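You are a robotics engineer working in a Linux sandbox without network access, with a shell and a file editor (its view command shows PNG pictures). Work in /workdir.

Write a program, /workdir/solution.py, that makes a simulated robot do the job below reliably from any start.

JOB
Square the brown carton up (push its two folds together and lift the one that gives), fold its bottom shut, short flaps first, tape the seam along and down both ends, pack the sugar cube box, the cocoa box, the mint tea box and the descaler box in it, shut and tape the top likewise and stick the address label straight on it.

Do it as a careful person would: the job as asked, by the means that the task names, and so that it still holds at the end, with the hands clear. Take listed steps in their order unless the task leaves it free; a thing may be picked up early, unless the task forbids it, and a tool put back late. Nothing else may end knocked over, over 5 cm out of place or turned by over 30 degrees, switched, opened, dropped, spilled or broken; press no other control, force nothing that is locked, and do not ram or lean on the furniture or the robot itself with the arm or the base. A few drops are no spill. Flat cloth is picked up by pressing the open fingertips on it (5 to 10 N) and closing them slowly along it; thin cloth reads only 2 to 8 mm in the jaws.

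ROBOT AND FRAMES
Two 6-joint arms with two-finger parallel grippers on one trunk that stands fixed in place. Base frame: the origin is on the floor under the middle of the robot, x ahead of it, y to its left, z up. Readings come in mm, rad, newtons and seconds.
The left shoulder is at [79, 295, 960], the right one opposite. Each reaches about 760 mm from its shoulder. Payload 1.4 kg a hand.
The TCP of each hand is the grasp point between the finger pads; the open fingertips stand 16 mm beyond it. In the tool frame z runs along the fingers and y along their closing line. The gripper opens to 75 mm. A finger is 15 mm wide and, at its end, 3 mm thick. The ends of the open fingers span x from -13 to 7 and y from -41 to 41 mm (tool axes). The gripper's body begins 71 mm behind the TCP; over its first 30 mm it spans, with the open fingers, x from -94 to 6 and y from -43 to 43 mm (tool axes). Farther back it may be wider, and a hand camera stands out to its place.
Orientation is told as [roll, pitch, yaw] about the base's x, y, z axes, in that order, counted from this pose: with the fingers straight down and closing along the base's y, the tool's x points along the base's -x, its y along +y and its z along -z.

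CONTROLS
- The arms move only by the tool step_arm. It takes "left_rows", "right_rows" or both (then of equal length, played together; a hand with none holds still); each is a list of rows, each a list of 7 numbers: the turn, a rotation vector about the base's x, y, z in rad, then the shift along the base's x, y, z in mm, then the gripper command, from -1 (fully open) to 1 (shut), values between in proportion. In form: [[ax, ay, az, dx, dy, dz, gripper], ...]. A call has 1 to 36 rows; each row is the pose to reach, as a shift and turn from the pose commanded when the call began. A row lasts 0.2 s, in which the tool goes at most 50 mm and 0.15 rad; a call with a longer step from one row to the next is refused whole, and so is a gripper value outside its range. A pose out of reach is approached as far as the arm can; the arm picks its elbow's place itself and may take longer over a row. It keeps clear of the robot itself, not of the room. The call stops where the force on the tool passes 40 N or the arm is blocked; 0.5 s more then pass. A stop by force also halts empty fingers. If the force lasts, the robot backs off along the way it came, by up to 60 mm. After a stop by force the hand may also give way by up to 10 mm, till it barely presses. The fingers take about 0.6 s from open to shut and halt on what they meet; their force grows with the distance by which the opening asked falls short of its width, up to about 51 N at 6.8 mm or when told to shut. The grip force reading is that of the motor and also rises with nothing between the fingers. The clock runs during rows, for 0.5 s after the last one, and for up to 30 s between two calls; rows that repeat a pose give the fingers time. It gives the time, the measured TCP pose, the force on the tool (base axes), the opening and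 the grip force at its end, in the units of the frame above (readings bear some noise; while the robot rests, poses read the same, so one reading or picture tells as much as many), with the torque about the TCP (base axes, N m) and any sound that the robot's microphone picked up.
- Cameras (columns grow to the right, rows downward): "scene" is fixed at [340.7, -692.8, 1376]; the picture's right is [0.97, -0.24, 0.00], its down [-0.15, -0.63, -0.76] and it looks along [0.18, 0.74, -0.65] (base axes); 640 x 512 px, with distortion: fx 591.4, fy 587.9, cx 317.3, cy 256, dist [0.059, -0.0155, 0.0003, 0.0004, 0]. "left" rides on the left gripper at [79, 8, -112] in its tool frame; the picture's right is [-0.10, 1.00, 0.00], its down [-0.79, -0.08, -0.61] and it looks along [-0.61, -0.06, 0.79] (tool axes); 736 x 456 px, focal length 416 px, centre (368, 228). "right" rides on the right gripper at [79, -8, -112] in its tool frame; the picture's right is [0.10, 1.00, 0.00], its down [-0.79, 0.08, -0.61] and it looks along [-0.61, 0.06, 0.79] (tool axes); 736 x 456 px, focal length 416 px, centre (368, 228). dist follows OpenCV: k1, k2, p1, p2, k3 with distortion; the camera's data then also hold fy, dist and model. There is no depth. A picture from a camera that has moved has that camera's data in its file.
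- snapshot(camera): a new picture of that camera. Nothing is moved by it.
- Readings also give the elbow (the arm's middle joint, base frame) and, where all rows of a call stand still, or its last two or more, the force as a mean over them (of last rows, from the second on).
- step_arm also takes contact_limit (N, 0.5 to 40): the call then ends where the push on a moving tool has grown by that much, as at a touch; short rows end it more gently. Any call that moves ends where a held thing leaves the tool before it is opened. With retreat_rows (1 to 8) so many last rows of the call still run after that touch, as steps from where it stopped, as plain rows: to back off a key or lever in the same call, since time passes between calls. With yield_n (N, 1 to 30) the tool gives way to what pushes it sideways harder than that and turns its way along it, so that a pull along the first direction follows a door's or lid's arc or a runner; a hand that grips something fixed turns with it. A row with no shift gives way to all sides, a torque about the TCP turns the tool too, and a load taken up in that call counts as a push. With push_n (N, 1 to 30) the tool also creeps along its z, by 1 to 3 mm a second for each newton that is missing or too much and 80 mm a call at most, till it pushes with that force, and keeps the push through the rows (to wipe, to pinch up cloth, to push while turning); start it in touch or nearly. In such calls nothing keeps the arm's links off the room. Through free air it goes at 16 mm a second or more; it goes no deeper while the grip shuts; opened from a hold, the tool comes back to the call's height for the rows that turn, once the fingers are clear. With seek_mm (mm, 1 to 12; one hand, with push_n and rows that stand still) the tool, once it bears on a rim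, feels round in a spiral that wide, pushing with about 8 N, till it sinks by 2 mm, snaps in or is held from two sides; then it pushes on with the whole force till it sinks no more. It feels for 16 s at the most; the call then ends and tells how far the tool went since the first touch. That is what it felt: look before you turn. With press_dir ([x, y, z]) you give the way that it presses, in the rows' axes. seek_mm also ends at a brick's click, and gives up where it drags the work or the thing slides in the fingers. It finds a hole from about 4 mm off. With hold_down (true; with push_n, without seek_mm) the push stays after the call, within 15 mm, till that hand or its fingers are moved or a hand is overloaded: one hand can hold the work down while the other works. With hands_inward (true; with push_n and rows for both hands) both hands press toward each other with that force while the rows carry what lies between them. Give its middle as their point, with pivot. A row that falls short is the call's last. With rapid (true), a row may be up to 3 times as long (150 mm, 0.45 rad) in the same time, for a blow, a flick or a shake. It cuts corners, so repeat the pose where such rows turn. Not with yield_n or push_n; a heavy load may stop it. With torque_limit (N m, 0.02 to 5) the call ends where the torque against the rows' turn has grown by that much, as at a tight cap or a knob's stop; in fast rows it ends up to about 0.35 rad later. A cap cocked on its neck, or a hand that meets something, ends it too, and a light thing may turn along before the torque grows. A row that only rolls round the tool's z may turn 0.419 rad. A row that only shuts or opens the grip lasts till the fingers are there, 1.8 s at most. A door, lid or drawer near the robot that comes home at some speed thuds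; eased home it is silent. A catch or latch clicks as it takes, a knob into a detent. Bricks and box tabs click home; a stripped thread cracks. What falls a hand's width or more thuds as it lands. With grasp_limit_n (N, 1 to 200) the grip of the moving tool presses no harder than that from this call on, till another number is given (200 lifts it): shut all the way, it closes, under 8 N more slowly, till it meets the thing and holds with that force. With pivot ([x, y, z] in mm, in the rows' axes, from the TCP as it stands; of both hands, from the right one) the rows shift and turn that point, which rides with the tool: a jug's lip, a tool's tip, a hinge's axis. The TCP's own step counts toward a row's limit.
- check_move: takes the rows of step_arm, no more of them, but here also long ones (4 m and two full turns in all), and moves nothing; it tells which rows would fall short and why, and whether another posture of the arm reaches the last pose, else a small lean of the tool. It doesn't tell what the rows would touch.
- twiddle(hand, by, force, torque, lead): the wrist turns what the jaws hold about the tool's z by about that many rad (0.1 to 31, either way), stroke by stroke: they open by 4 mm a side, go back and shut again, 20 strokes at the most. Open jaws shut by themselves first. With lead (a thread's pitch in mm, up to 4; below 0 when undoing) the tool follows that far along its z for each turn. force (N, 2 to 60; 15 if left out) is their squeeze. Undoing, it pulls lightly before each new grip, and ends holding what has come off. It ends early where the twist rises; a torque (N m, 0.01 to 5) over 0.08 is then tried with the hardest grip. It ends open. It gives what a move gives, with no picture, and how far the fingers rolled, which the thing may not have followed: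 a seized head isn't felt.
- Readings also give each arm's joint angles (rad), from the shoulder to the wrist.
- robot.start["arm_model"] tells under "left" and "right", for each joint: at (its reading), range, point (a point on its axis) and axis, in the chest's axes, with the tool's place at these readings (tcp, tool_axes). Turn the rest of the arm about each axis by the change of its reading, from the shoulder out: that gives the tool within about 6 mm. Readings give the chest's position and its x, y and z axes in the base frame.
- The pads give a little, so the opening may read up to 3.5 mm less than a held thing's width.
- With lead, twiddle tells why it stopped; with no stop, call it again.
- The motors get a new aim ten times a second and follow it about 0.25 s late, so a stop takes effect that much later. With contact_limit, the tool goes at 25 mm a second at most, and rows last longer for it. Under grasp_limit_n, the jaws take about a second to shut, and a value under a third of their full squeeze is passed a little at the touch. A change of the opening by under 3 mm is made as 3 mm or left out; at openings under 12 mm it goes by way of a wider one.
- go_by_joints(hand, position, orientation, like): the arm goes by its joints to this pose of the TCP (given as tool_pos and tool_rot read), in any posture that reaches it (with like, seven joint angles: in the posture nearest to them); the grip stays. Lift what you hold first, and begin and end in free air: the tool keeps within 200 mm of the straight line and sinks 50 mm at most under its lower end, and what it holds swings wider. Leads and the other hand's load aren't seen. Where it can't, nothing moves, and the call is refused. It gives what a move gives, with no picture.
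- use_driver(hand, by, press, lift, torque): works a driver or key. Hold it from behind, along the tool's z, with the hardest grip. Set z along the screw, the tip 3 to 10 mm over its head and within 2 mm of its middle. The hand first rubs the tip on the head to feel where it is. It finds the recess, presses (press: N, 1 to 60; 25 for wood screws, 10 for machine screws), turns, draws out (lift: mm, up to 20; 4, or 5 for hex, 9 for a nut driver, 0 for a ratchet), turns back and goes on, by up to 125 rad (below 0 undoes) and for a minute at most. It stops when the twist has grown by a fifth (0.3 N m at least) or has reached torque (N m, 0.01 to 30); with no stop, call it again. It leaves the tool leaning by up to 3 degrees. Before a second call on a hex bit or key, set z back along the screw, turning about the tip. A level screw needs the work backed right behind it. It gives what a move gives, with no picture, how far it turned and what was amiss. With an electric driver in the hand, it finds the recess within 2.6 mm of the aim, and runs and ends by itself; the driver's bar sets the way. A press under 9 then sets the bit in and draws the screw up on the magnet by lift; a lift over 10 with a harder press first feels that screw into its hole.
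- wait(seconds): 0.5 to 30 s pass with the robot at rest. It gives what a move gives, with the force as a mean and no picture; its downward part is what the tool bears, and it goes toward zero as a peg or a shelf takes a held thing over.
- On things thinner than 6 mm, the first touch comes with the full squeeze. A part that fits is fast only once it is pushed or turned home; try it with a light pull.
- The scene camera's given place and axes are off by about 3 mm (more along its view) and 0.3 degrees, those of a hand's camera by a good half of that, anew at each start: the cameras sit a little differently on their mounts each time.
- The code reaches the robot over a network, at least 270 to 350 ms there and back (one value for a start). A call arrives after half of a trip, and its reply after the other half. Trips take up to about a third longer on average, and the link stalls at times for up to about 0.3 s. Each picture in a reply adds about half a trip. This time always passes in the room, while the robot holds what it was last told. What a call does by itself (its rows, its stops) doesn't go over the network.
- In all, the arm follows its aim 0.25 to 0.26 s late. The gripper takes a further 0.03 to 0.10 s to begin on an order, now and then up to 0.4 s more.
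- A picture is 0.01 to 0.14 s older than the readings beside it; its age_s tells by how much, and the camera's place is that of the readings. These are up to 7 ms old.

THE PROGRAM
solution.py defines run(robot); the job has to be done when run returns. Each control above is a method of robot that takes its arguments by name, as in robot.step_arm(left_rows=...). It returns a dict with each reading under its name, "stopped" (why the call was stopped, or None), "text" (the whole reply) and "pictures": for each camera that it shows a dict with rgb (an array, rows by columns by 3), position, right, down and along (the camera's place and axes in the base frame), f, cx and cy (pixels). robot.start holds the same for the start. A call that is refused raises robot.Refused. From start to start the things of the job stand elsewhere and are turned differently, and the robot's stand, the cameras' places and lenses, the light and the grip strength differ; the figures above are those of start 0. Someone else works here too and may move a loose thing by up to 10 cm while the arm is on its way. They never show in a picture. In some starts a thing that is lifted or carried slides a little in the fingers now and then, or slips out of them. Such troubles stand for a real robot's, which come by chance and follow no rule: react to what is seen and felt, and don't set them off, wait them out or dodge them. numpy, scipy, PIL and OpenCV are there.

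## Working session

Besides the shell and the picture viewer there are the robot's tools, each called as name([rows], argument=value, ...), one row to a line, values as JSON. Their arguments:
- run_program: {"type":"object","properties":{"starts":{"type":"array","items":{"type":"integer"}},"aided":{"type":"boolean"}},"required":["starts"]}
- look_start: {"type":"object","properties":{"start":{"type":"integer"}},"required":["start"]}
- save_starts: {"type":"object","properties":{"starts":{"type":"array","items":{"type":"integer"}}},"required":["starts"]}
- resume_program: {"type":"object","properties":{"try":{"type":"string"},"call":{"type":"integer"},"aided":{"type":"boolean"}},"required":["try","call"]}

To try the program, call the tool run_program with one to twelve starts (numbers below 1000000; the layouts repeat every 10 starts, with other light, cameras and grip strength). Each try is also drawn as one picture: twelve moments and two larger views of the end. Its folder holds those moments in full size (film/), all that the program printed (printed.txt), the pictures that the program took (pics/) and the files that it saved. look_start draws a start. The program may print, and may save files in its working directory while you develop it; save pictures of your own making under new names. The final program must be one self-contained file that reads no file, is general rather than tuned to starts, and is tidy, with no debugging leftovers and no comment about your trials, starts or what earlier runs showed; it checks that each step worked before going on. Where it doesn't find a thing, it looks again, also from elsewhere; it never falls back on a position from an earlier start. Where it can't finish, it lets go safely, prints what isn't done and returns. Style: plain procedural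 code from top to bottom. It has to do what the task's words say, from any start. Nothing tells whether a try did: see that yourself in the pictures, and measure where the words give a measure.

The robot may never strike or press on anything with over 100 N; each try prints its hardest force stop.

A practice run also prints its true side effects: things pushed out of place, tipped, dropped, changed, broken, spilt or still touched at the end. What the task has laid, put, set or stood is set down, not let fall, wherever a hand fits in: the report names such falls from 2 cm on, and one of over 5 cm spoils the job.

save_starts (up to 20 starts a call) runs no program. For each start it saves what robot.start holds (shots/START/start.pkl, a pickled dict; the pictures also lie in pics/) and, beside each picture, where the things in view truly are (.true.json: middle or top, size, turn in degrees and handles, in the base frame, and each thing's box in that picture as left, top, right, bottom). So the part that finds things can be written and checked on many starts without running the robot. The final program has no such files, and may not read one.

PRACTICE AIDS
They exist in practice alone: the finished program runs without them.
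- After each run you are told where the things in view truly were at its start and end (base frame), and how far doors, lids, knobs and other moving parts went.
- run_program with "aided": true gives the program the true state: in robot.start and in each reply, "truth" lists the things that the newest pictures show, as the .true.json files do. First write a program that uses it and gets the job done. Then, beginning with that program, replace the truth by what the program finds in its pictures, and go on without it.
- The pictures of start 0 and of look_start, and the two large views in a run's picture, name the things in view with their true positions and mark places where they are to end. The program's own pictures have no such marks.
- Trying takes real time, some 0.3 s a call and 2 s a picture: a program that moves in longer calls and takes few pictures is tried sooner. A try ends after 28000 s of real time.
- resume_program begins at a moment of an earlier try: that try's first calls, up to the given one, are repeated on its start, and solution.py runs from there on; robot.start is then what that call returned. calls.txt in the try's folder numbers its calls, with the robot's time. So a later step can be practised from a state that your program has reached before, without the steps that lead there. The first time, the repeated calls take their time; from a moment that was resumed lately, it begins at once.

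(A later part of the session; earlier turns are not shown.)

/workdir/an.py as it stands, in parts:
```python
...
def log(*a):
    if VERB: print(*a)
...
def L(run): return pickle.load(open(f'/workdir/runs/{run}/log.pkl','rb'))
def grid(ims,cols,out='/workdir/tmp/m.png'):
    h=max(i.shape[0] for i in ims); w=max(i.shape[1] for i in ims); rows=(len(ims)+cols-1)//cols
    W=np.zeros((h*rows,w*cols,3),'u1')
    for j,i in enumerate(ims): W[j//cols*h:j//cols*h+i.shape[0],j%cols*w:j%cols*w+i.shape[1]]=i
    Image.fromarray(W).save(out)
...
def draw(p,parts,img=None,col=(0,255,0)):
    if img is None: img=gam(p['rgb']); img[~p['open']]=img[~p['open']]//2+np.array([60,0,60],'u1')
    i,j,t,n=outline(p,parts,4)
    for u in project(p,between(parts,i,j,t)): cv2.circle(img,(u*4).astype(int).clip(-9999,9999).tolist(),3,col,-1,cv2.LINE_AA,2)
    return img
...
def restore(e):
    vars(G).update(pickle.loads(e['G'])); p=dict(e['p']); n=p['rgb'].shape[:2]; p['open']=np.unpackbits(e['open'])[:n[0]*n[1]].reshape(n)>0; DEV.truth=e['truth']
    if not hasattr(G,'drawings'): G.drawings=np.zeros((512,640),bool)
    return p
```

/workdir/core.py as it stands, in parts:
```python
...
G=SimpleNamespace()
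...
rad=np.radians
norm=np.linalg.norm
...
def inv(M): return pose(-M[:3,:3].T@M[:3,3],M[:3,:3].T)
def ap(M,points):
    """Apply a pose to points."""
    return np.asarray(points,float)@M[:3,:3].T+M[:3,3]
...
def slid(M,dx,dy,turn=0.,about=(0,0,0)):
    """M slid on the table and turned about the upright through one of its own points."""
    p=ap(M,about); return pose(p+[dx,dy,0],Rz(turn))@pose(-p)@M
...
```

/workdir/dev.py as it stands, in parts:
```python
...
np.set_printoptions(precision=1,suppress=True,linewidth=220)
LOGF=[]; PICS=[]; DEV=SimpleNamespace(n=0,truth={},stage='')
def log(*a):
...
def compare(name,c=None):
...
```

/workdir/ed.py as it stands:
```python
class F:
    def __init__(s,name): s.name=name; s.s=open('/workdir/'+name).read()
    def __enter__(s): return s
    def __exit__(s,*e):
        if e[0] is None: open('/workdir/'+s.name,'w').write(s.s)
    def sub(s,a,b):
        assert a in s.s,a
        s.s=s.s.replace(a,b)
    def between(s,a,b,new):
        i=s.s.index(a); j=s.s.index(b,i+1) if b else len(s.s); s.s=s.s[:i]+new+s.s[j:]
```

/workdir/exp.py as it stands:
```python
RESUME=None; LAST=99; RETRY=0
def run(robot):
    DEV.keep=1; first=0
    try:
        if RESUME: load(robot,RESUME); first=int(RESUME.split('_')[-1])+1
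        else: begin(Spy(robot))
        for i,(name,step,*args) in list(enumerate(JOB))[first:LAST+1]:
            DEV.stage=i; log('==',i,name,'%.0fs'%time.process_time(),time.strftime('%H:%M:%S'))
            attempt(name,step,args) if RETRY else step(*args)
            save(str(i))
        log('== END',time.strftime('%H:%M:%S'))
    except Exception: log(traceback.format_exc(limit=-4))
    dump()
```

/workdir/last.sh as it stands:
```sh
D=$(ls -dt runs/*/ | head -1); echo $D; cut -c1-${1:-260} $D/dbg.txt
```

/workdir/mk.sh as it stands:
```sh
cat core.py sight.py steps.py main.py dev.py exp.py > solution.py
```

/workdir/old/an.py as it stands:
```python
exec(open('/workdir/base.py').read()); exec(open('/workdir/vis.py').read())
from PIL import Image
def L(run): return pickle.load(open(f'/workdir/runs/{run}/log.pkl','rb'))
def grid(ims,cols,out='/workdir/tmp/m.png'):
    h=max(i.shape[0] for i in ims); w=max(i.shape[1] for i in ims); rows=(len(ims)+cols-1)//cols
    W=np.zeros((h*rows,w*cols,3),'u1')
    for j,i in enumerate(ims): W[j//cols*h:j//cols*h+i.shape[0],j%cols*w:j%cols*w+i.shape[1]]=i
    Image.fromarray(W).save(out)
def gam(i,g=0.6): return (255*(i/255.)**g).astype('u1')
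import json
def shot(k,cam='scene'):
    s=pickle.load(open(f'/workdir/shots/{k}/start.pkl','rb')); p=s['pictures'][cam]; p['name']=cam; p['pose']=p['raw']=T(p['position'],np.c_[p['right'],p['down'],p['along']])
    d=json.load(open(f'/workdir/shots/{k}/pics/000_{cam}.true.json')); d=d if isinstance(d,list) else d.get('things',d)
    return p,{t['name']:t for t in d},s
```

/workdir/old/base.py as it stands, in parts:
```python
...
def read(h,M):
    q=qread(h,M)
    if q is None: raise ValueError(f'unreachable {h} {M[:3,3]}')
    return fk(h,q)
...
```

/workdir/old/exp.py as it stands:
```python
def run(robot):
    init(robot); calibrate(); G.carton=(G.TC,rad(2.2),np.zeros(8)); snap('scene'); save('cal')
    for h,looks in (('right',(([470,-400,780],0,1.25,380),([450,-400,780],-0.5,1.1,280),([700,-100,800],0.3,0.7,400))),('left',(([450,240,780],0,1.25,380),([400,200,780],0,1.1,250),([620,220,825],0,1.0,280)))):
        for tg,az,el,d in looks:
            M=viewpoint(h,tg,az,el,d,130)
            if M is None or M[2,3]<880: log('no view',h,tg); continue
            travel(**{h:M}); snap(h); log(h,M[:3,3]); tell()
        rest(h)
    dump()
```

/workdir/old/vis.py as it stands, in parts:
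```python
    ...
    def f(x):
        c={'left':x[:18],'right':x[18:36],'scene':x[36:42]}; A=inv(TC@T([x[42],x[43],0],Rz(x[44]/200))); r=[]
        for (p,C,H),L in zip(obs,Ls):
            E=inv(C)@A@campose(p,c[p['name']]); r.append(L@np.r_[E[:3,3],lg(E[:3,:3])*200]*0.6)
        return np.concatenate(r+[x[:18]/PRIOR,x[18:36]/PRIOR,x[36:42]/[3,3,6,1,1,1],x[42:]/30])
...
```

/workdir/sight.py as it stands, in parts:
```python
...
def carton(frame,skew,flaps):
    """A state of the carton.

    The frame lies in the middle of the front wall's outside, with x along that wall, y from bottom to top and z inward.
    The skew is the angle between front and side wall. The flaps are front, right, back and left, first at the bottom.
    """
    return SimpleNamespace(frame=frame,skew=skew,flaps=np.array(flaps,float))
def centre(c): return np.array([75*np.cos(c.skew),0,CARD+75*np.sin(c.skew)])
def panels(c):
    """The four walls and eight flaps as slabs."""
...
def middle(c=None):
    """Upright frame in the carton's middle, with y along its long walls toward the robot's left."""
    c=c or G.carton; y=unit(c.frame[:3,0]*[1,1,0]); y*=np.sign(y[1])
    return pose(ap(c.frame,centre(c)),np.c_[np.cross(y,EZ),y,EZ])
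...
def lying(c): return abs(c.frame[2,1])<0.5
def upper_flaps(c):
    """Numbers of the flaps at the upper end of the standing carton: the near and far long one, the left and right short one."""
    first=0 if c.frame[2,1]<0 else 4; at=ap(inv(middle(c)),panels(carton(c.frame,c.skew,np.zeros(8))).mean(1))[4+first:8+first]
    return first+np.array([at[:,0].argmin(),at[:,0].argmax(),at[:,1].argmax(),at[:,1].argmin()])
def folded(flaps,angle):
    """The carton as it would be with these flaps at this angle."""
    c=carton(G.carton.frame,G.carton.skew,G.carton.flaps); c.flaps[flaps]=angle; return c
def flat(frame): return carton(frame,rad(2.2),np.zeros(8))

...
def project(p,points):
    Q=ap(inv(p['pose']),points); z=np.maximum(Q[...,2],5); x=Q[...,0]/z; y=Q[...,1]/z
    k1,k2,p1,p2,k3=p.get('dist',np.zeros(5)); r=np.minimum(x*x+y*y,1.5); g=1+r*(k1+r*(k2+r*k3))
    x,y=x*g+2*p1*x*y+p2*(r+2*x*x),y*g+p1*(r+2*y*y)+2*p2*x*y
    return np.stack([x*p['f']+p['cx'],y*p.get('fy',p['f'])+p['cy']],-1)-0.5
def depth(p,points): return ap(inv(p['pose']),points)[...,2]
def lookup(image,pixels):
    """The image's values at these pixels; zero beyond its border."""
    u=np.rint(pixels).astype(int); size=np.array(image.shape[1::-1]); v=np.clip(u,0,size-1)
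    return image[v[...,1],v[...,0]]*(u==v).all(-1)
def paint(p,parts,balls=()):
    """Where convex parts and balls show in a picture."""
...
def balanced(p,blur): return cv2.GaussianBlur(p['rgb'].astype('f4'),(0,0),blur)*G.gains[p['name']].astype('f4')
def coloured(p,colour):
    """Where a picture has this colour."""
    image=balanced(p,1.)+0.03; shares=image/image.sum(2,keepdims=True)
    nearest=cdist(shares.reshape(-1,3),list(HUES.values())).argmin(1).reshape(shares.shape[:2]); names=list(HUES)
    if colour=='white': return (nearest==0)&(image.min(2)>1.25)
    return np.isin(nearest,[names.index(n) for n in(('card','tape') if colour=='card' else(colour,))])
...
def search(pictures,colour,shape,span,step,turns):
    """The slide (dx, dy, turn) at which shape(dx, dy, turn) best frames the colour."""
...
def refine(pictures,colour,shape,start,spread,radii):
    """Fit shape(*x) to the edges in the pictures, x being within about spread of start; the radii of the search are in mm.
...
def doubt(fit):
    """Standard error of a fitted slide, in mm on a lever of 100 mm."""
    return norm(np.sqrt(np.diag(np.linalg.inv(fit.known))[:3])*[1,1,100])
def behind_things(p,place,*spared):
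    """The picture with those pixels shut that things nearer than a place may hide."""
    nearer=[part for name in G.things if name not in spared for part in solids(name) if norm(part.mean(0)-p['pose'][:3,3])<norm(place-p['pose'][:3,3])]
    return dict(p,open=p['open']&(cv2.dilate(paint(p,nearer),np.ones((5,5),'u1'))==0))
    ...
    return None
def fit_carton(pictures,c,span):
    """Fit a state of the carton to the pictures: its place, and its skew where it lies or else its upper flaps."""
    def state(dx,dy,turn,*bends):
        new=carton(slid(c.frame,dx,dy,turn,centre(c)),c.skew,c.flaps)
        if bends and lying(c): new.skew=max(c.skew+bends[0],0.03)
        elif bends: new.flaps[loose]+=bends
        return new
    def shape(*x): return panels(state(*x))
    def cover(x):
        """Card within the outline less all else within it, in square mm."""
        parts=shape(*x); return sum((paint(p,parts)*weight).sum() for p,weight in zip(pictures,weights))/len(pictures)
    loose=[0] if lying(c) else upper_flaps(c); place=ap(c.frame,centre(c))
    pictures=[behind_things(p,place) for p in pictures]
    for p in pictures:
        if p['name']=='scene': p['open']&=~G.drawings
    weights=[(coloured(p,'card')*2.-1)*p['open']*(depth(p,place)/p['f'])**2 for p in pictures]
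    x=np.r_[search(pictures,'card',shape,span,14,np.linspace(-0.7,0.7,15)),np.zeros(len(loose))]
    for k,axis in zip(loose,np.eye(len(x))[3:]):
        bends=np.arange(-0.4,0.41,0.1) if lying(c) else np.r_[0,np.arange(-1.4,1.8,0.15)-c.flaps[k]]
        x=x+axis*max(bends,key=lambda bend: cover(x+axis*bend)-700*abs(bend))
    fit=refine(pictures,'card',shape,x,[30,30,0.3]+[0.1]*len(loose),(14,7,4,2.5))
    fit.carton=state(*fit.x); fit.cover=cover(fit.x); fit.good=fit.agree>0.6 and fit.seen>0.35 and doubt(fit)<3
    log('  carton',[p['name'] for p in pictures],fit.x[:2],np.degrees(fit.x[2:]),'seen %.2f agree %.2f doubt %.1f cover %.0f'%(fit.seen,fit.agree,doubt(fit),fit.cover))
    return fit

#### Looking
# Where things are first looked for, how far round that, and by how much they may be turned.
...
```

run_program(starts=[12], aided=true)

```text
start 12: the program ran to its end; ended at 140 s after 76 calls; force stops 0; side effects: parcel is still touched; parcel right is still touched; parcel back is still touched; picture: runs/084_start12/film.png
truly, at the start (base frame, mm): brown carton middle [455.0, 44.0, 752.0], turned -90.0 degrees; sugar cube box middle [360.0, 244.0, 768.0], turned 0.0 degrees; brown carton inside top [410.0, 44.0, 828.0], turned -90.0 degrees; cocoa box middle [360.0, 344.0, 770.0], turned 0.0 degrees; mint tea box middle [485.0, 244.0, 770.0], turned 0.0 degrees; descaler box middle [485.0, 344.0, 765.0], turned 0.0 degrees; address label middle [614.0, 269.0, 825.0], turned -90.0 degrees; brown carton front bottom flap middle [366.0, 44.0, 752.0], turned to 0.0 degrees (shut 90.0, open 0.0); brown carton left bottom flap middle [370.0, 74.0, 758.0], turned to 0.0 degrees (shut 90.0, open 0.0); brown carton back bottom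 flap middle [366.0, -106.0, 761.0], turned to 0.0 degrees (shut 90.0, open 0.0); brown carton right bottom flap middle [370.0, -136.0, 754.0], turned to -0.0 degrees (shut 90.0, open 0.0); brown carton left wall middle [455.0, 74.0, 758.0], turned to 2.0 degrees (shut 90.0, open 0.0); brown carton back wall middle [455.0, -106.0, 761.0], turned to 178.0 degrees (shut 90.0, open 0.0); brown carton right wall middle [455.0, -136.0, 754.0], turned to 2.0 degrees (shut 90.0, open 0.0); brown carton left top flap middle [540.0, 74.0, 758.0], turned to 0.0 degrees (shut 90.0, open 0.0); brown carton front top flap middle [544.0, 44.0, 752.0], turned to 0.0 degrees (shut 90.0, open 0.0)
truly, at the end (base frame, mm): sugar cube box middle [360.0, 244.0, 768.0], turned 0.0 degrees; brown carton inside top [412.0, 47.0, 828.0], turned -90.0 degrees; cocoa box middle [360.0, 344.0, 770.0], turned 0.0 degrees; mint tea box middle [485.0, 244.0, 770.0], turned 0.0 degrees; descaler box middle [485.0, 344.0, 765.0], turned 0.0 degrees; address label middle [614.0, 269.0, 825.0], turned -90.0 degrees; brown carton left wall middle [457.0, 78.0, 759.0], turned to 2.6 degrees (shut 90.0, open 0.0); brown carton right wall middle [458.0, -133.0, 755.0], turned to 2.6 degrees (shut 90.0, open 0.0); brown carton back wall middle [457.0, -102.0, 762.0], turned to 177.4 degrees (shut 90.0, open 0.0); brown carton left bottom flap middle [372.0, 78.0, 759.0], turned to 0.0 degrees (shut 90.0, open 0.0); brown carton right bottom flap middle [373.0, -133.0, 755.0], turned to -0.0 degrees (shut 90.0, open 0.0); brown carton left top flap middle [542.0, 78.0, 759.0], turned to 0.0 degrees (shut 90.0, open 0.0); red tape gun middle [479.0, -331.0, 779.0], turned 0.0 degrees; brown carton front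 bottom flap middle [368.0, 47.0, 752.0], turned to 0.0 degrees (shut 90.0, open 0.0); brown carton back bottom flap middle [369.0, -102.0, 762.0], turned to 0.0 degrees (shut 90.0, open 0.0); brown carton back top flap middle [546.0, -102.0, 762.0], turned to 0.0 degrees (shut 90.0, open 0.0)
truly, parts that move: brown carton front bottom flap turns from 90 (shut) to 0 (open) degrees: 0 at the start, 0 to 0 on the way, 0 at the end; brown carton left bottom flap turns from 90 (shut) to 0 (open) degrees: 0 at the start, 0 to 0 on the way, 0 at the end; brown carton back bottom flap turns from 90 (shut) to 0 (open) degrees: 0 at the start, 0 to 0 on the way, 0 at the end; brown carton right bottom flap turns from 90 (shut) to 0 (open) degrees: -0 at the start, -0 to -0 on the way, -0 at the end; brown carton left wall turns from 90 (shut) to 0 (open) degrees: 2 at the start, 2 to 2.6 on the way, 2.6 at the end; brown carton back wall turns from 90 (shut) to 0 (open) degrees: 178 at the start, 177.4 to 178 on the way, 177.4 at the end; brown carton right wall turns from 90 (shut) to 0 (open) degrees: 2 at the start, 2 to 2.6 on the way, 2.6 at the end; brown carton left top flap turns from 90 (shut) to 0 (open) degrees: 0 at the start, 0 to 0 on the way, 0 at the end
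```

```bash
cd /workdir; sh last.sh 230 | grep -v '^#.*[0-9]; $' | tail -48; sh last.sh 230 | grep '^#' | tail -9
```

```text
  adjust 16 rms 0.52
  adjust 25 rms 0.59
  carton ['scene'] [-0.   0.6] [ 0.  -0.2] seen 1.00 agree 0.94 doubt 0.2 cover 78882
  errors {'left': array([ 0. ,  4.3, -0.6,  5. ,  1.5,  3.3,  2.4, -1.2, -1.8,  1.8, -3.9,  0. ,  0.8, -0.7, -4.8, -0.3, -0.3, -0.4]), 'right': array([ -0.1,   0.4,   2.7,  -9.2,  -0.4,  12. , -11.4,   0.1,  -1.2,  -1. ,  -2.3,  -
SAVED 0 call 60
== 1 find the things 10s 05:20:32
  carton ['scene'] [0.  0.6] [ 0.  -0.3] seen 1.00 agree 0.95 doubt 0.2 cover 78912
  SEE carton [453. -30. 756.] 90 sk 2 [0 0 0 0 0 0 0 0]
  locate leaflet ['scene'] [-16.1  19.    0. ] seen 0.89 agree 0.63 fill 0.72 doubt 0.3
  SEE leaflet [694. -61. 750.] 0
  locate tape gun ['scene'] [-10.7  59.7   0. ] seen 0.66 agree 0.92 fill 0.98 doubt 0.4
  SEE tape gun [ 620. -380.  779.] 0 err [-1.   2.3  0. ] 0.3
  locate label ['scene'] [-18.4  49.2   0. ] seen 1.00 agree 1.00 fill 0.93 doubt 0.6
  SEE label [612. 269. 825.] 0 err [-2.4  0.2  0. ] 0.4
  locate sugar cube box ['scene'] [-82.2   3.6  -0. ] seen 1.00 agree 1.00 fill 0.99 doubt 0.7
  SEE sugar cube box [358. 244. 768.] -1 err [-2.2 -0.4  0. ] -0.6
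  locate mint tea box ['scene'] [42.6  3.6 -0. ] seen 1.00 agree 1.00 fill 0.97 doubt 0.8
  SEE mint tea box [483. 244. 770.] 0 err [-2.4 -0.4  0. ] -0.5
  locate descaler box ['scene'] [ 42.6 103.   -0. ] seen 0.78 agree 1.00 fill 0.98 doubt 1.1
  SEE descaler box [483. 343. 765.] -1 err [-2.4 -1.   0. ] -0.9
  locate cocoa box ['scene'] [-82.3 102.9  -0. ] seen 0.76 agree 1.00 fill 0.86 doubt 0.8
  SEE cocoa box [358. 343. 770.] -1 err [-2.3 -1.1  0. ] -0.6
SAVED 1 call 62
== 2 open the carton 12s 05:20:36
  best of rated 1.00 @6 square_place.<locals>.ratings
  best of rated 1.00 @6 open_folds.<locals>.leans.<locals>.ratings
  best of rated 1.00 @6 open_folds.<locals>.leans.<locals>.ratings
  best of rated 1.00 @1 open_folds.<locals>.leans.<locals>.ratings
  best of rated 1.00 @1 open_folds.<locals>.<lambda>
  best of rated 1.00 @1 open_folds.<locals>.leans.<locals>.ratings
  best of rated 1.00 @1 open_folds.<locals>.leans.<locals>.ratings
  best of rated 1.00 @1 open_folds.<locals>.leans.<locals>.ratings
  carton ['scene'] [-0.1  0.3] [ 0.  -0.4] seen 0.54 agree 0.76 doubt 0.4 cover 1007
  SEE carton [453. -30. 756.] 90 sk 2 [0 0 0 0 0 0 0 0] err [-1.9  1.2 -0.9] 0.1 true sk 2 [0 0 0 0 0 0 0 0] tilt 0
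  folds [-103.1   -1.8    0.5] [245.7   1.    7.4] 348.9038528115295
  folds [-97.8  -0.    2.2] [241.4   2.1   9.7] 339.33054759471133
Traceback (most recent call last):
  File "solution.py", line 1127, in run
    attempt(name,step,args) if RETRY else step(*args)
                                          ~~~~^^^^^^^
  File "solution.py", line 726, in open_folds
    require(norm(found('left')-found('right'))>345,'the fingers missed the folds')
    ~~~~~~~^^^^^^^^^^^^^^^^^^^^^^^^^^^^^^^^^^^^^^^^^^^^^^^^^^^^^^^^^^^^^^^^^^^^^^^
  File "solution.py", line 21, in require
    if not condition: raise Trouble(complaint)
                      ^^^^^^^^^^^^^^^^^^^^^^^^
<run_path>.Trouble: the fingers missed the folds

#68 t=126 L [449.6 167.5 777.8] e=[-0.5 -0.2 -0.5] F=[-1.2 -0.1 -0.9] w=0.0; R [ 449.4 -227.   776.8] e=[-1.2  0.3 -1.9] F=[-0.8  0.9 -0.7] w=0.0; 
#69 t=128 R [ 450.5 -227.7  776.6] e=[-0.  -0.4 -2.1] F=[ 1.9  0.9 -2.3] w=0.0; 
#70 t=130 L [446.8 169.2 764.2] e=[0.3 0.3 6.3] F=[-0.1  0.6  5.6] w=0.0; R [ 451.  -228.8  763.8] e=[ 2.3 -1.7  5. ] F=[ 1.8 -1.1  3.8] w=0.0; 
#71 t=131 R [ 450.8 -225.7  769.2] e=[ 0.3 -1.4 -0.5] F=[ 3.4  0.3 -3.3] w=0.0; 
#72 t=132 R [ 450.9 -224.9  769.2] e=[ 0.4 -0.5 -0.5] F=[ 2.3 -0.3 -1.3] w=0.0; 
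#73 t=134 R [ 451.4 -224.8  770.8] e=[ 1.  -0.5  1.1] F=[ 6.5 -0.9 -0.8] w=0.0; 
#74 t=135 R [ 448.3 -223.4  768.5] e=[-2.2  1.  -1.2] F=[ 0.2  1.  -0.4] w=0.0; 
#75 t=137 L [448.3 156.  764.7] e=[ 0.7 19.3  0.3] F=[-4.6  5.3  3.1] w=0.0; R [ 451.4 -208.6  771.8] e=[  1.4 -16.8  -3.3] F=[-0.2 -4.9 -1.2] w=0.0; 
#76 t=139 L [450.  150.9 766.3] e=[  7.2  87.7 -27.1] F=[-1.6 17.8  0.3] w=0.0; R [ 452.5 -204.6  773.9] e=[ 10.9 -87.2 -26.4] F=[  0.2 -18.9  -0.8] w=0.0; 
```

```bash
cd /workdir; python3 - <<'E'
from ed import F
with F('steps.py') as f: f.sub(">345,'the fingers missed",">320,'the fingers missed")
with F('exp.py') as f: f.sub("RESUME=None","RESUME='084_start12/st_1'")
E
sh mk.sh; sed -n '60,64p' runs/084_start12/calls.txt | cut -c1-100
```

```text
60 109.2 s snapshot
61 110.0 s snapshot
62 110.5 s snapshot
63 117.0 s step_arm
64 121.0 s step_arm
```

resume_program(try="084_start12", call=62, aided=true)

```text
start 12: the program ran to its end; ended at 519 s after 123 calls; force stops 0; side effects: none; picture: runs/085_start12/film.png
truly, at the start (base frame, mm): brown carton middle [455.0, 44.0, 752.0], turned -90.0 degrees; sugar cube box middle [360.0, 244.0, 768.0], turned 0.0 degrees; brown carton inside top [410.0, 44.0, 828.0], turned -90.0 degrees; cocoa box middle [360.0, 344.0, 770.0], turned 0.0 degrees; mint tea box middle [485.0, 244.0, 770.0], turned 0.0 degrees; descaler box middle [485.0, 344.0, 765.0], turned 0.0 degrees; address label middle [614.0, 269.0, 825.0], turned -90.0 degrees; brown carton front bottom flap middle [366.0, 44.0, 752.0], turned to 0.0 degrees (shut 90.0, open 0.0); brown carton left bottom flap middle [370.0, 74.0, 758.0], turned to 0.0 degrees (shut 90.0, open 0.0); brown carton back bottom flap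 middle [366.0, -106.0, 761.0], turned to 0.0 degrees (shut 90.0, open 0.0); brown carton right bottom flap middle [370.0, -136.0, 754.0], turned to -0.0 degrees (shut 90.0, open 0.0); brown carton left wall middle [455.0, 74.0, 758.0], turned to 2.0 degrees (shut 90.0, open 0.0); brown carton back wall middle [455.0, -106.0, 761.0], turned to 178.0 degrees (shut 90.0, open 0.0); brown carton right wall middle [455.0, -136.0, 754.0], turned to 2.0 degrees (shut 90.0, open 0.0); brown carton left top flap middle [540.0, 74.0, 758.0], turned to 0.0 degrees (shut 90.0, open 0.0); brown carton front top flap middle [544.0, 44.0, 752.0], turned to 0.0 degrees (shut 90.0, open 0.0)
truly, at the end (base frame, mm): brown carton middle [444.0, -126.0, 876.0], turned -45.0 degrees; sugar cube box middle [360.0, 244.0, 768.0], turned 0.0 degrees; brown carton inside top [498.0, -71.0, 921.0], turned -45.0 degrees; cocoa box middle [360.0, 344.0, 770.0], turned 0.0 degrees; mint tea box middle [485.0, 244.0, 770.0], turned 0.0 degrees; descaler box middle [485.0, 344.0, 765.0], turned 0.0 degrees; address label middle [614.0, 269.0, 825.0], turned -90.0 degrees; teal t-shirt middle [438.0, 592.0, 799.0], its own corners (two of the hem, then the upper outer ends) [[445.0, 500.0, 758.0], [420.0, 603.0, 757.0], [562.0, 512.0, 767.0], [378.0, 525.0, 756.0]], the middle of its top edge [469.0, 701.0, 759.0], 12% lying open; kit crate middle [460.0, 601.0, 792.0], turned 0.0 degrees; red tape gun middle [479.0, -331.0, 779.0], turned 0.0 degrees
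truly, parts that move: brown carton front bottom flap turns from 90 (shut) to 0 (open) degrees: 0 at the start, -1.2 to 0.7 on the way, -1.1 at the end; brown carton left bottom flap turns from 90 (shut) to 0 (open) degrees: 0 at the start, 0 to 163.9 on the way, 100 at the end; brown carton back bottom flap turns from 90 (shut) to 0 (open) degrees: 0 at the start, -2.9 to 77.2 on the way, 43.2 at the end; brown carton right bottom flap turns from 90 (shut) to 0 (open) degrees: -0 at the start, -0 to 103 on the way, 100 at the end; brown carton left wall turns from 90 (shut) to 0 (open) degrees: 2 at the start, 2 to 135 on the way, 88.3 at the end; brown carton back wall turns from 90 (shut) to 0 (open) degrees: 178 at the start, 45 to 178 on the way, 91.7 at the end; brown carton right wall turns from 90 (shut) to 0 (open) degrees: 2 at the start, 2 to 135 on the way, 88.3 at the end; brown carton left top flap turns from 90 (shut) to 0 (open) degrees: 0 at the start, 0 to 0 on the way, -0 at the end
```

```bash
cd /workdir; cat > brief.sh <<'E'
# the log without calls and plain ratings
D=${2:-$(ls -dt runs/*/ | head -1)}; echo $D
grep -v -e '^#.*; $' -e 'best of rated 1.00' -e '^SAVED' -e '^  locate' -e '^  adjust' -e 'lack 0$' -e '^  errors' $D/dbg.txt | tr -s ' ' | cut -c1-${1:-200}
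E
sh brief.sh | tail -50; sh last.sh 230 | grep '^#' | tail -7
```

```text
 carton ['scene'] [-0. -0.1] [-0. 0.1] seen 0.68 agree 0.87 doubt 0.4 cover 56597
 SEE carton [529. 16. 828.] 70 sk 93 [0 0 0 0 0 0 0 0] err [-2.1 0.5 -0.6] -0.1 true sk 92 [0 0 0 0 0 0 0 0] tilt 0
 clamp 208.23147059845016
 carton ['scene'] [-4.1 -8. ] [ 1.3 -2. 0.9 0.2 4.8] seen 1.00 agree 0.76 doubt 0.4 cover 58198
 carton ['scene'] [-45.8 53.1] [14.3 3.1] seen 1.00 agree 0.23 doubt 7.3 cover 43743
 SEE carton [431. -28. 877.] 91 sk 93 [-2 5 1 0 0 0 0 0]
== 5 fold the short bottom flaps 11s 05:24:57
 postures left [array([1.3, 1.1]), array([1.3, 1.1]), array([1.3, 0.9]), array([1.3, 0.8]), array([1.3, 0.2])]
 postures right [array([1.3, 1.1]), array([1.3, 1.1]), array([1.3, 0.9]), array([1.3, 0.8]), array([1.3, 0.2])]
 carton ['scene'] [-3.2 -3.8] [-0.8 1.6 -2.5 -2.8 0. ] seen 0.35 agree 0.75 doubt 1.5 cover 26071
 SEE carton [428. -32. 877.] 90 sk 93 [ 0 5 -2 -3 0 0 0 0] err [-5.3 -8.2 0.6] -0.1 true sk 89 [0 5 0 0 1 0 0 0] tilt 0
#131 t=346 
 short [array([-1.9, 82.8, -1.7]), array([ -3.8, -83. , -4.5])]
 carton ['scene'] [-1.5 -5.4] [ 0.5 1.2 0.3 -5.7 0.4] seen 1.00 agree 0.64 doubt 0.4 cover 51739
 SEE carton [429. -33. 877.] 92 sk 93 [-1 95 1 89 0 0 0 0]
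== 6 move the carton for taping 14s 05:25:41
 best of rated 0.23 @6 shove_postures.<locals>.<lambda>
 best of rated 0.95 @24 shove_postures.<locals>.on_the_way
 carton ['scene'] [-3.3 1.5] [-0.6 1.8 -2.5 -1.9 3.3] seen 0.58 agree 0.56 doubt 0.7 cover 19821
 SEE carton [426. -32. 877.] 91 sk 93 [ 1 98 -1 87 0 0 0 0] err [-4.7 -3. 0.5] -0.4 true sk 89 [ 0 100 0 100 0 0 0 0] tilt 0
 carton ['scene'] [-14. -14.2] [ -6.2 1. -4.6 -63.7 77. ] seen 0.94 agree 0.72 doubt 0.5 cover 57496
 SEE carton [476. -99. 877.] 134 sk 93 [ 0 172 -3 25 0 0 0 0]
 best of rated 0.18 @6 shove_postures.<locals>.<lambda>
 best of rated 0.47 @24 shove_postures.<locals>.on_the_way
 carton ['scene'] [-0.7 -0.9] [ 0.1 1.2 -1.6 1.3 0.1] seen 0.55 agree 0.73 doubt 0.7 cover 29002
 SEE carton [ 475. -100. 877.] 134 sk 93 [ 1 172 -5 26 0 0 0 0] err [-10.1 -8.7 0.7] -5.6 true sk 87 [ 0 100 0 100 0 0 0 0] tilt 0
 carton ['scene'] [9.2 7.5] [-5.2 0.3 0.6 1.7 3.5] seen 0.94 agree 0.73 doubt 0.5 cover 54753
 SEE carton [499. -78. 877.] 135 sk 93 [ 0 175 -3 27 0 0 0 0]
== 7 fold the far long flap 18s 05:26:36
 carton ['scene'] [0. 0.] [ -0.1 0. -13.9 0. 4.2] seen 0.66 agree 0.78 doubt 0.5 cover 30961
 SEE carton [499. -77. 877.] 135 sk 93 [ 0 179 -17 27 0 0 0 0] err [-9.2 -7.2 0.7] -5.9 true sk 87 [ 1 100 0 100 1 0 0 0] tilt 0
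#171 t=476 
 carton ['scene'] [-9.9 -6. ] [-3.4 -0.8 -8. -4.5 0.2] seen 0.97 agree 0.56 doubt 0.6 cover 46962
 carton ['scene'] [1.1 2.7] [-1. -4.8 1.8 -3.8 -1.4] seen 0.96 agree 0.55 doubt 0.4 cover 47636
 carton ['scene', 'left'] [-1.5 1.9] [-0. -1.7 -2.1 56.1 -6.1] seen 0.82 agree 0.56 doubt 0.3 cover 44225
 carton ['scene', 'right'] [-5.2 9.2] [-0.5 -4.2 3.4 68. 12.3] seen 0.80 agree 0.53 doubt 0.3 cover 48204
Traceback (most recent call last):
 File "solution.py", line 1127, in run
 attempt(name,step,args) if RETRY else step(*args)
 ~~~~^^^^^^^
 File "solution.py", line 896, in fold_long
 review(*G.outcomes); require(G.carton.flaps[flap]>rad(25),'a long flap has not stayed down')
 ~~~~~~^^^^^^^^^^^^^
 File "solution.py", line 681, in review
 park(); see_carton(*states)
 ~~~~~~~~~~^^^^^^^^^
 File "solution.py", line 556, in see_carton
 raise Trouble('the carton is not to be seen')
<run_path>.Trouble: the carton is not to be seen

#175 t=487 R [ 463.8 -113.7 1038. ] e=[-0.7 -1.8  3.6] F=[-8.3 -2.9 -5. ] w=74.9; 
#176 t=492 L [ 236.5  521.4 1005.5] e=[ 0.8  2.5 -1. ] F=[-1.9 -1.8 -1.6] w=15.6; 
#177 t=499 R [ 230.7 -527.8 1009.8] e=[-2.3 -0.   3.1] F=[ 2.7 -1.7  1.6] w=74.9; 
#180 t=505 L [ 333.7   62.7 1105.9] e=[ 2.7 -4.2  0.8] F=[ 0.9 -0.3  1.8] w=74.6; 
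#182 t=510 L [ 235.   521.6 1005.3] e=[-0.8  2.8 -1.3] F=[2.6 1.9 2.3] w=74.6; 
#183 t=514 R [ 300.2 -177.1 1105.6] e=[-1.2  0.5  0.6] F=[ 0.  -0.6 -2.6] w=74.9; 
#185 t=519 R [ 230.3 -528.4 1008. ] e=[-2.7 -0.6  1.3] F=[-1.1  1.7 -0.8] w=74.9; 
```

```bash
cd /workdir; sh brief.sh | head -24; cat > t.py <<'E'
exec(open('an.py').read())
E_=L('085_start12'); ims=[]
for k,e in enumerate(E_): print(k,e['n'],e['stage'],e['p']['name'],len(e['truth']),end=' | ')
for k in [5,7,9,11,12,13]:
    e=E_[k]; p=restore(e); vars(G).update(pickle.loads(E_[k+1]['G']))
    img=draw(p,panels(G.carton)); c=project(p,middle()[:3,3]).astype(int); ims.append(cv2.resize(img[max(0,c[1]-150):c[1]+110,c[0]-130:c[0]+130],None,fx=1.8,fy=1.8,interpolation=cv2.INTER_CUBIC))
grid(ims,3)
E
python3 t.py
```

```text
runs/085_start12/
== 2 open the carton 1s 05:22:40
 carton ['scene'] [-0.2 0.3] [-0. -0.4] seen 0.54 agree 0.77 doubt 0.4 cover 1382
 SEE carton [453. -30. 755.] 90 sk 2 [0 0 0 0 0 0 0 0] err [-1.9 1.2 -0.8] 0.0 true sk 2 [0 0 0 0 0 0 0 0] tilt 0
 folds [-101.6 -1.5 0.5] [247.7 1.9 7.5] 349.43943647204816
 folds [-96.1 0.4 2.7] [242.7 2.2 9.1] 338.9015339724336
 folds [-96. 0.9 2.6] [241.5 1.6 26.6] 338.3872296107412
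 folds [-96. 0.9 2.6] [235.9 1.9 51.1] 335.4620141119211
 carton ['scene'] [-1.1 -0.8] [-0.8 -0.5] seen 1.00 agree 0.99 doubt 0.3 cover 70533
 carton ['scene'] [ 25.7 -50.7] [-0.8 -0.5] seen 1.00 agree 0.99 doubt 0.3 cover 73107
 carton ['scene'] [ 25.6 -50.7] [-0.8 28.3] seen 1.00 agree 0.99 doubt 0.3 cover 76927
 SEE carton [479. -70. 791.] 89 sk 31 [0 0 0 0 0 0 0 0]
== 3 square the carton 3s 05:23:20
 carton ['scene'] [-0.3 0. ] [-0. 0.1] seen 0.42 agree 0.82 doubt 0.4 cover 3525
 SEE carton [479. -70. 791.] 89 sk 31 [0 0 0 0 0 0 0 0] err [-1.9 0.5 -0.7] 0.0 true sk 31 [0 0 0 0 0 0 0 0] tilt 0
#100 t=218 
 carton ['scene'] [47.5 18.3] [-19. 3.3] seen 0.94 agree 0.98 doubt 0.2 cover 66278
 carton ['scene'] [ 53.7 108.5] [-16.4 -1.9] seen 1.00 agree 0.32 doubt 2.9 cover 51777
 SEE carton [529. 16. 828.] 70 sk 93 [0 0 0 0 0 0 0 0]
== 4 turn the bottom up 7s 05:24:20
 best of rated 0.61 @29 tumble.<locals>.ratings
 route right 1 6 lack 2
 carton ['scene'] [-0. -0.1] [-0. 0.1] seen 0.68 agree 0.87 doubt 0.4 cover 56597
 SEE carton [529. 16. 828.] 70 sk 93 [0 0 0 0 0 0 0 0] err [-2.1 0.5 -0.6] -0.1 true sk 92 [0 0 0 0 0 0 0 0] tilt 0
0 65 2 scene 16 | 1 88 2 scene 11 | 2 91 3 scene 16 | 3 105 3 scene 10 | 4 108 4 scene 16 | 5 122 4 scene 11 | 6 125 5 scene 16 | 7 135 5 scene 10 | 8 138 6 scene 16 | 9 146 6 scene 11 | 10 149 6 scene 16 | 11 159 6 scene 10 | 12 162 7 scene 16 | 13 178 7 scene 10 | 14 179 7 scene 10 | 15 181 7 left 16 | 16 184 7 right 16 | 
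```

View /workdir/tmp/m.png

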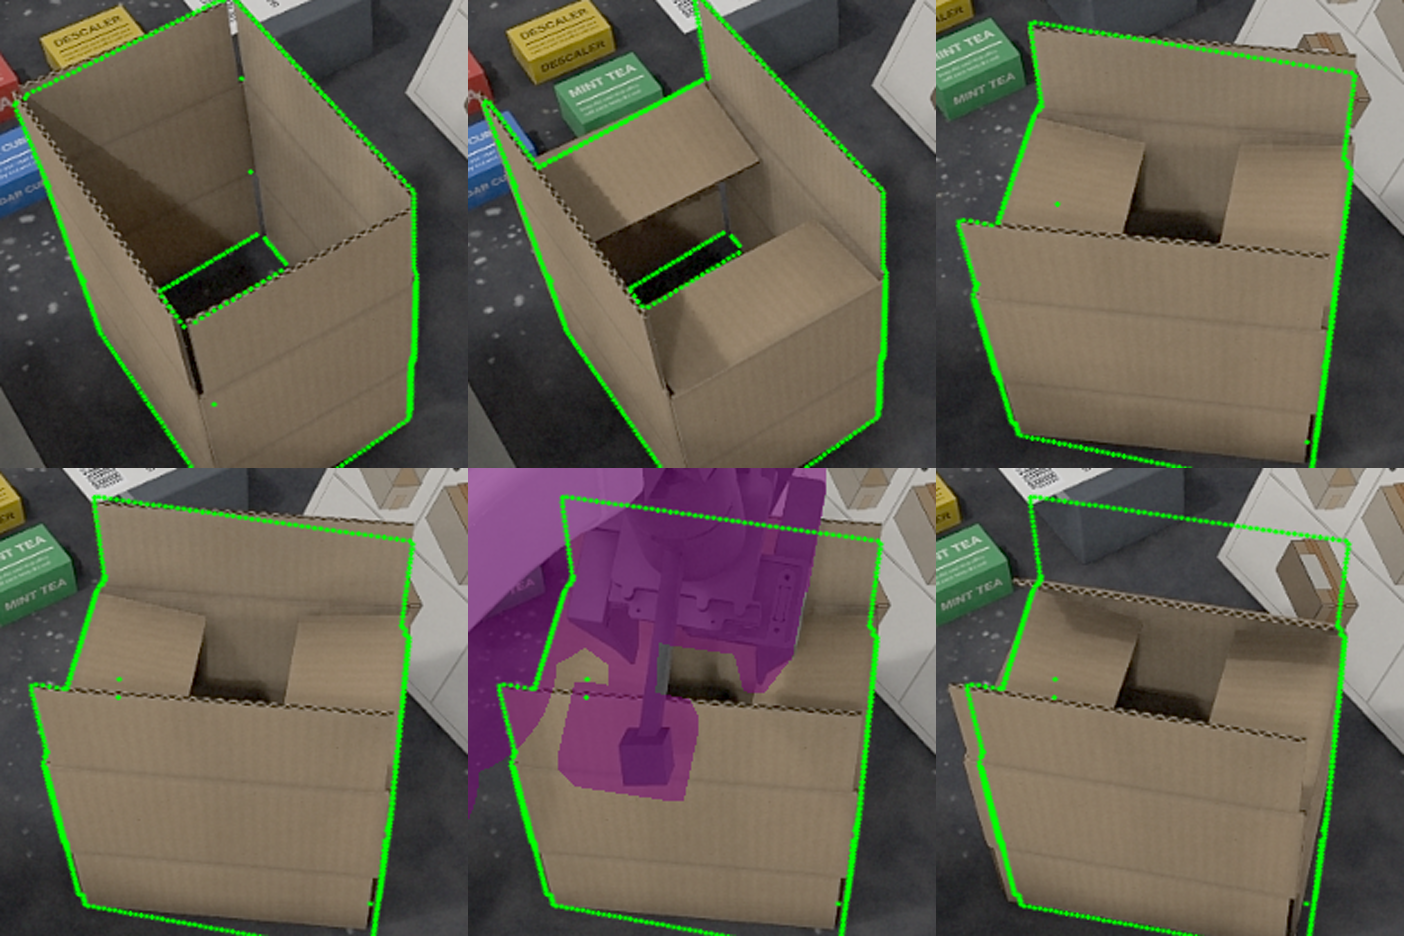

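```bash
cd /workdir; python3 - <<'E'
from ed import F
with F('sight.py') as f:
    f.between("def fit_carton(","#### Looking",'''def hidden(p,points,slabs):
    """Which points lie behind one of the slabs in a picture."""
    behind=np.zeros(points.shape[:-1],bool)
    for s in slabs:
        axes=np.linalg.inv(s[[4,2,1]]-s[0]); eye=(p['pose'][:3,3]-s[0])@axes; ray=(points-s[0])@axes-eye+1e-9; a,b=-eye/ray,(1-eye)/ray
        behind|=np.minimum(a,b).max(-1)<np.minimum(np.maximum(a,b).min(-1),0.997)
    return behind
def flap_support(p,c,flap,turns):
    """For each of these angles of a flap, the length of its rim that a picture bears out less the length that it belies."""
    slabs=np.array([panels(folded(flap,turn,c))[4+flap] for turn in turns]); rim=(slabs[:,[0,2,6,4]]+slabs[:,[1,3,7,5]])/2
    t=np.linspace(0.1,0.9,16)[:,None]; points=rim[:,:3,None]*(1-t)+rim[:,1:,None]*t; run=np.diff(project(p,rim),axis=1); length=norm(run,axis=2)
    normals=(run[...,::-1]*[1,-1]/length[...,None])[:,:,None,None]; pixels=project(p,points)
    at=(pixels[...,None,:]+normals*np.arange(-2.,2.1)[:,None]).reshape(-1,5,2).astype('f4')
    profile=cv2.remap(np.log(balanced(p,0.8).sum(2)+0.6),at[...,0],at[...,1],cv2.INTER_LINEAR).reshape(*pixels.shape[:3],5)
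    step=np.maximum(abs(profile[...,0]-profile[...,4]),np.minimum(profile[...,0],profile[...,4])*1.5-profile[...,2]*1.5)
    shown=lookup(p['open'],pixels)&~hidden(p,points,np.delete(panels(c),4+flap,0))
    return ((shown*(np.minimum(step/0.2,1)-0.3)).mean(2)*length).sum(1)*depth(p,c.frame[:3,3])/p['f']
def fit_carton(pictures,c,span):
    """Fit a state of the carton to the pictures: its place, its skew and, where it stands, its upper flaps."""
    loose=[] if lying(c) else list(upper_flaps(c)); place=ap(c.frame,centre(c))
    def state(dx,dy,turn,skew=0.,*bends):
        new=carton(slid(c.frame,dx,dy,turn,centre(c)),max(c.skew+skew,0.03),c.flaps); new.flaps[loose[:len(bends)]]+=bends
        return new
    def shape(*x): return panels(state(*x))
    def cover(x):
        """Card within the outline less all else within it, in square mm."""
        parts=shape(*x); return sum((paint(p,parts)*weight).sum() for p,weight in zip(pictures,weights))/len(pictures)
    pictures=[behind_things(p,place) for p in pictures]
    for p in pictures:
        if p['name']=='scene': p['open']&=~G.drawings
    weights=[(coloured(p,'card')*2.-1)*p['open']*(depth(p,place)/p['f'])**2 for p in pictures]
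    x=np.r_[search(pictures,'card',shape,span,14,np.linspace(-0.7,0.7,15)),0]; spread=[30,30,0.3,0.1]
    if lying(c): x[3]=max(np.arange(-0.4,0.41,0.1),key=lambda skew: cover([*x[:3],skew])-700*abs(skew))
    x=np.r_[refine(pictures,'card',shape,x,spread,(14,7)).x,np.zeros(len(loose))]; turns=np.arange(-1.6,2.3,0.03)
    for k,flap in enumerate(loose):
        bends=turns-c.flaps[flap]; support=sum(flap_support(p,state(*x),flap,turns) for p in pictures)
        x[4+k]=bends[np.argmax(support-np.minimum(40*abs(bends),25+5*abs(bends)))]
        DEV.sup[k]=support
    fit=refine(pictures,'card',shape,x,spread+[0.03]*len(loose),(7,4,2.5))
    fit.carton=state(*fit.x); fit.cover=cover(fit.x); fit.good=fit.agree>0.6 and fit.seen>0.35 and doubt(fit)<3
    log('  carton',[p['name'] for p in pictures],fit.x[:2],np.degrees(fit.x[2:]),'seen %.2f agree %.2f doubt %.1f cover %.0f'%(fit.seen,fit.agree,doubt(fit),fit.cover))
    return fit

''')
    f.sub('''def folded(flaps,angle):
    """The carton as it would be with these flaps at this angle."""
    c=carton(G.carton.frame,G.carton.skew,G.carton.flaps); c.flaps''','''def folded(flaps,angle,c=None):
    """The carton as it would be with these flaps at this angle."""
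    c=carton(**vars(c or G.carton)); c.flaps''')
with F('dev.py') as f: f.sub("truth={},stage=''","truth={},stage='',sup={}")
E
cat > t.py <<'E'
exec(open('an.py').read())
E_=L('085_start12'); ims=[]; 
import matplotlib; matplotlib.use('Agg'); import matplotlib.pyplot as plt
fig,ax=plt.subplots(3,3,figsize=(15,9))
for n,k in enumerate([5,6,7,8,9,11,12,13,15]):
    e=E_[k]; p=restore(e); c=pickle.loads(E_[min(k+1,16)]['G'])['carton']; U=upper_flaps(c)
    if k>=7: c.flaps[U[2:]]=rad(94)
    if k>=13: c.flaps[U[1]]=rad(43)
    t0=time.time(); fit=fit_carton([p],c,130); t0=time.time()-t0
    if len(DEV.truth)<16: DEV.truth=E_[k+1]['truth'] if k<13 else E_[15]['truth']
    compare('carton',fit.carton); print(k,'%.1fs'%t0)
    for j in range(4): ax.flat[n].plot(np.degrees(np.arange(-1.6,2.3,0.03)),DEV.sup[j],label=str(j))
    ax.flat[n].set_title(str(k)); ax.flat[n].grid()
ax.flat[0].legend(); plt.tight_layout(); plt.savefig('tmp/m.png',dpi=80)
E
python3 t.py | tr -s ' '
```

```text
Traceback (most recent call last):
  File "/workdir/t.py", line 3, in <module>
    import matplotlib; matplotlib.use('Agg'); import matplotlib.pyplot as plt
    ^^^^^^^^^^^^^^^^^
ModuleNotFoundError: No module named 'matplotlib'
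```

```bash
cd /workdir; cat >> an.py <<'E'
def plot(curves,size=(440,260)):
    img=np.full((size[1],size[0],3),255,'u1'); X=np.degrees(np.arange(-1.6,2.3,0.03))
    def at(x,y): return np.c_[(np.asarray(x)+95)/230*size[0],size[1]-(np.asarray(y)+100)/340*size[1]].astype('i4')
    for a in(-90,-45,0,45,90): cv2.polylines(img,[at([a,a],[-100,240])],0,(200,200,200))
    for y in(0,100): cv2.polylines(img,[at([-95,135],[y,y])],0,(200,200,200))
    for j,col in enumerate([(255,0,0),(0,160,0),(0,0,255),(0,0,0)]): cv2.polylines(img,[at(X,curves[j])],0,col)
    return img
E
cat > t.py <<'E'
exec(open('an.py').read())
E_=L('085_start12'); ims=[]; 
for n,k in enumerate([5,6,7,8,9,11,12,13,15]):
    e=E_[k]; p=restore(e); c=pickle.loads(E_[min(k+1,16)]['G'])['carton']; U=upper_flaps(c)
    if k>=7: c.flaps[U[2:]]=rad(94)
    if k>=13: c.flaps[U[1]]=rad(43)
    t0=time.time(); fit=fit_carton([p],c,130); t0=time.time()-t0
    if len(DEV.truth)<16: DEV.truth=E_[k+1]['truth'] if k<13 else E_[15]['truth']
    compare('carton',fit.carton); ims.append(plot(DEV.sup))
print(t0); grid(ims,3)
E
python3 t.py | tr -s ' '
```

```text
 carton ['scene'] [-0.2 9.8] [-0.6 -4.2 -0. 0.1 0.7 -5.4] seen 1.00 agree 0.90 doubt 0.4 cover 57953
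 SEE carton [431. -24. 877.] 91 sk 89 [-2 -1 1 1 0 0 0 0] err [-2. -0.1 0.6] 0.1 true sk 89 [ 0 -1 0 0 1 0 0 0] tilt 0
 carton ['scene'] [-1.3 6.9] [-0.7 -4.2 1.5 -0.6 -1.6 -0.2] seen 0.34 agree 0.79 doubt 2.6 cover 26483
 SEE carton [430. -27. 877.] 91 sk 89 [-1 5 0 -1 0 0 0 0] err [-3.1 -3. 0.6] 0.0 true sk 89 [0 5 0 0 1 0 0 0] tilt 0
 carton ['scene'] [-0.7 10.4] [-0.2 -4.4 0.1 -0.1 1.3 6.4] seen 1.00 agree 0.93 doubt 0.3 cover 51536
 SEE carton [429. -29. 877.] 92 sk 89 [ -1 100 1 95 0 0 0 0] err [-1.8 0.1 0.5] 0.1 true sk 89 [ 0 100 0 100 0 0 0 0] tilt 0
 carton ['scene'] [-1.6 10.3] [-0.5 -4.3 0.7 -0.8 1.5 6.3] seen 0.58 agree 0.70 doubt 0.6 cover 20193
 SEE carton [428. -29. 877.] 91 sk 89 [ 0 100 0 95 0 0 0 0] err [-2.7 0.2 0.5] -0.2 true sk 89 [ 0 100 0 100 0 0 0 0] tilt 0
 carton ['scene'] [ 1.7 13.5] [ 6. -6. -1.4 4.5 2.3 -93.7] seen 1.00 agree 0.90 doubt 0.4 cover 59697
 SEE carton [484. -91. 877.] 140 sk 87 [-1 0 1 96 0 0 0 0] err [-1.6 0.6 0.7] 0.2 true sk 87 [ 0 100 0 100 0 0 0 0] tilt 0
 carton ['scene'] [ 1.1 12.5] [ 5.9 -5.8 -0.9 3.7 4.1 71.9] seen 1.00 agree 0.92 doubt 0.4 cover 60404
 SEE carton [506. -70. 877.] 141 sk 87 [ 0 166 1 98 0 0 0 0] err [-2.2 0.5 0.7] 0.2 true sk 87 [ 1 100 0 100 1 0 0 0] tilt 0
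 carton ['scene'] [ 1.1 12.6] [ 6. -5.9 -1. 96.7 -0. -88.4] seen 0.68 agree 0.76 doubt 0.4 cover 33008
 SEE carton [506. -70. 877.] 141 sk 87 [-1 6 94 94 0 0 0 0] err [-2. 0.4 0.7] 0.2 true sk 87 [ 1 100 0 100 1 0 0 0] tilt 0
 carton ['scene'] [-6.2 9.9] [ 0.4 -5.1 -2.8 -1.1 -0.9 -96.9] seen 1.00 agree 0.83 doubt 0.4 cover 49480
 SEE carton [498. -72. 877.] 135 sk 88 [-2 -3 42 93 0 0 0 0] err [-1.7 0.3 0.6] 0.1 true sk 88 [ -1 100 43 100 0 0 0 0] tilt 0
 carton ['left'] [-5.6 5.9] [ -0. -4.3 -0.7 -1.2 -19.9 7.1] seen 0.70 agree 0.91 doubt 0.6 cover 40519
 SEE carton [498. -75. 877.] 135 sk 89 [ 0 101 42 74 0 0 0 0] err [-1.9 -2.9 0.6] -0.3 true sk 88 [ -1 100 43 100 0 0 0 0] tilt 0
0.7042756080627441
```

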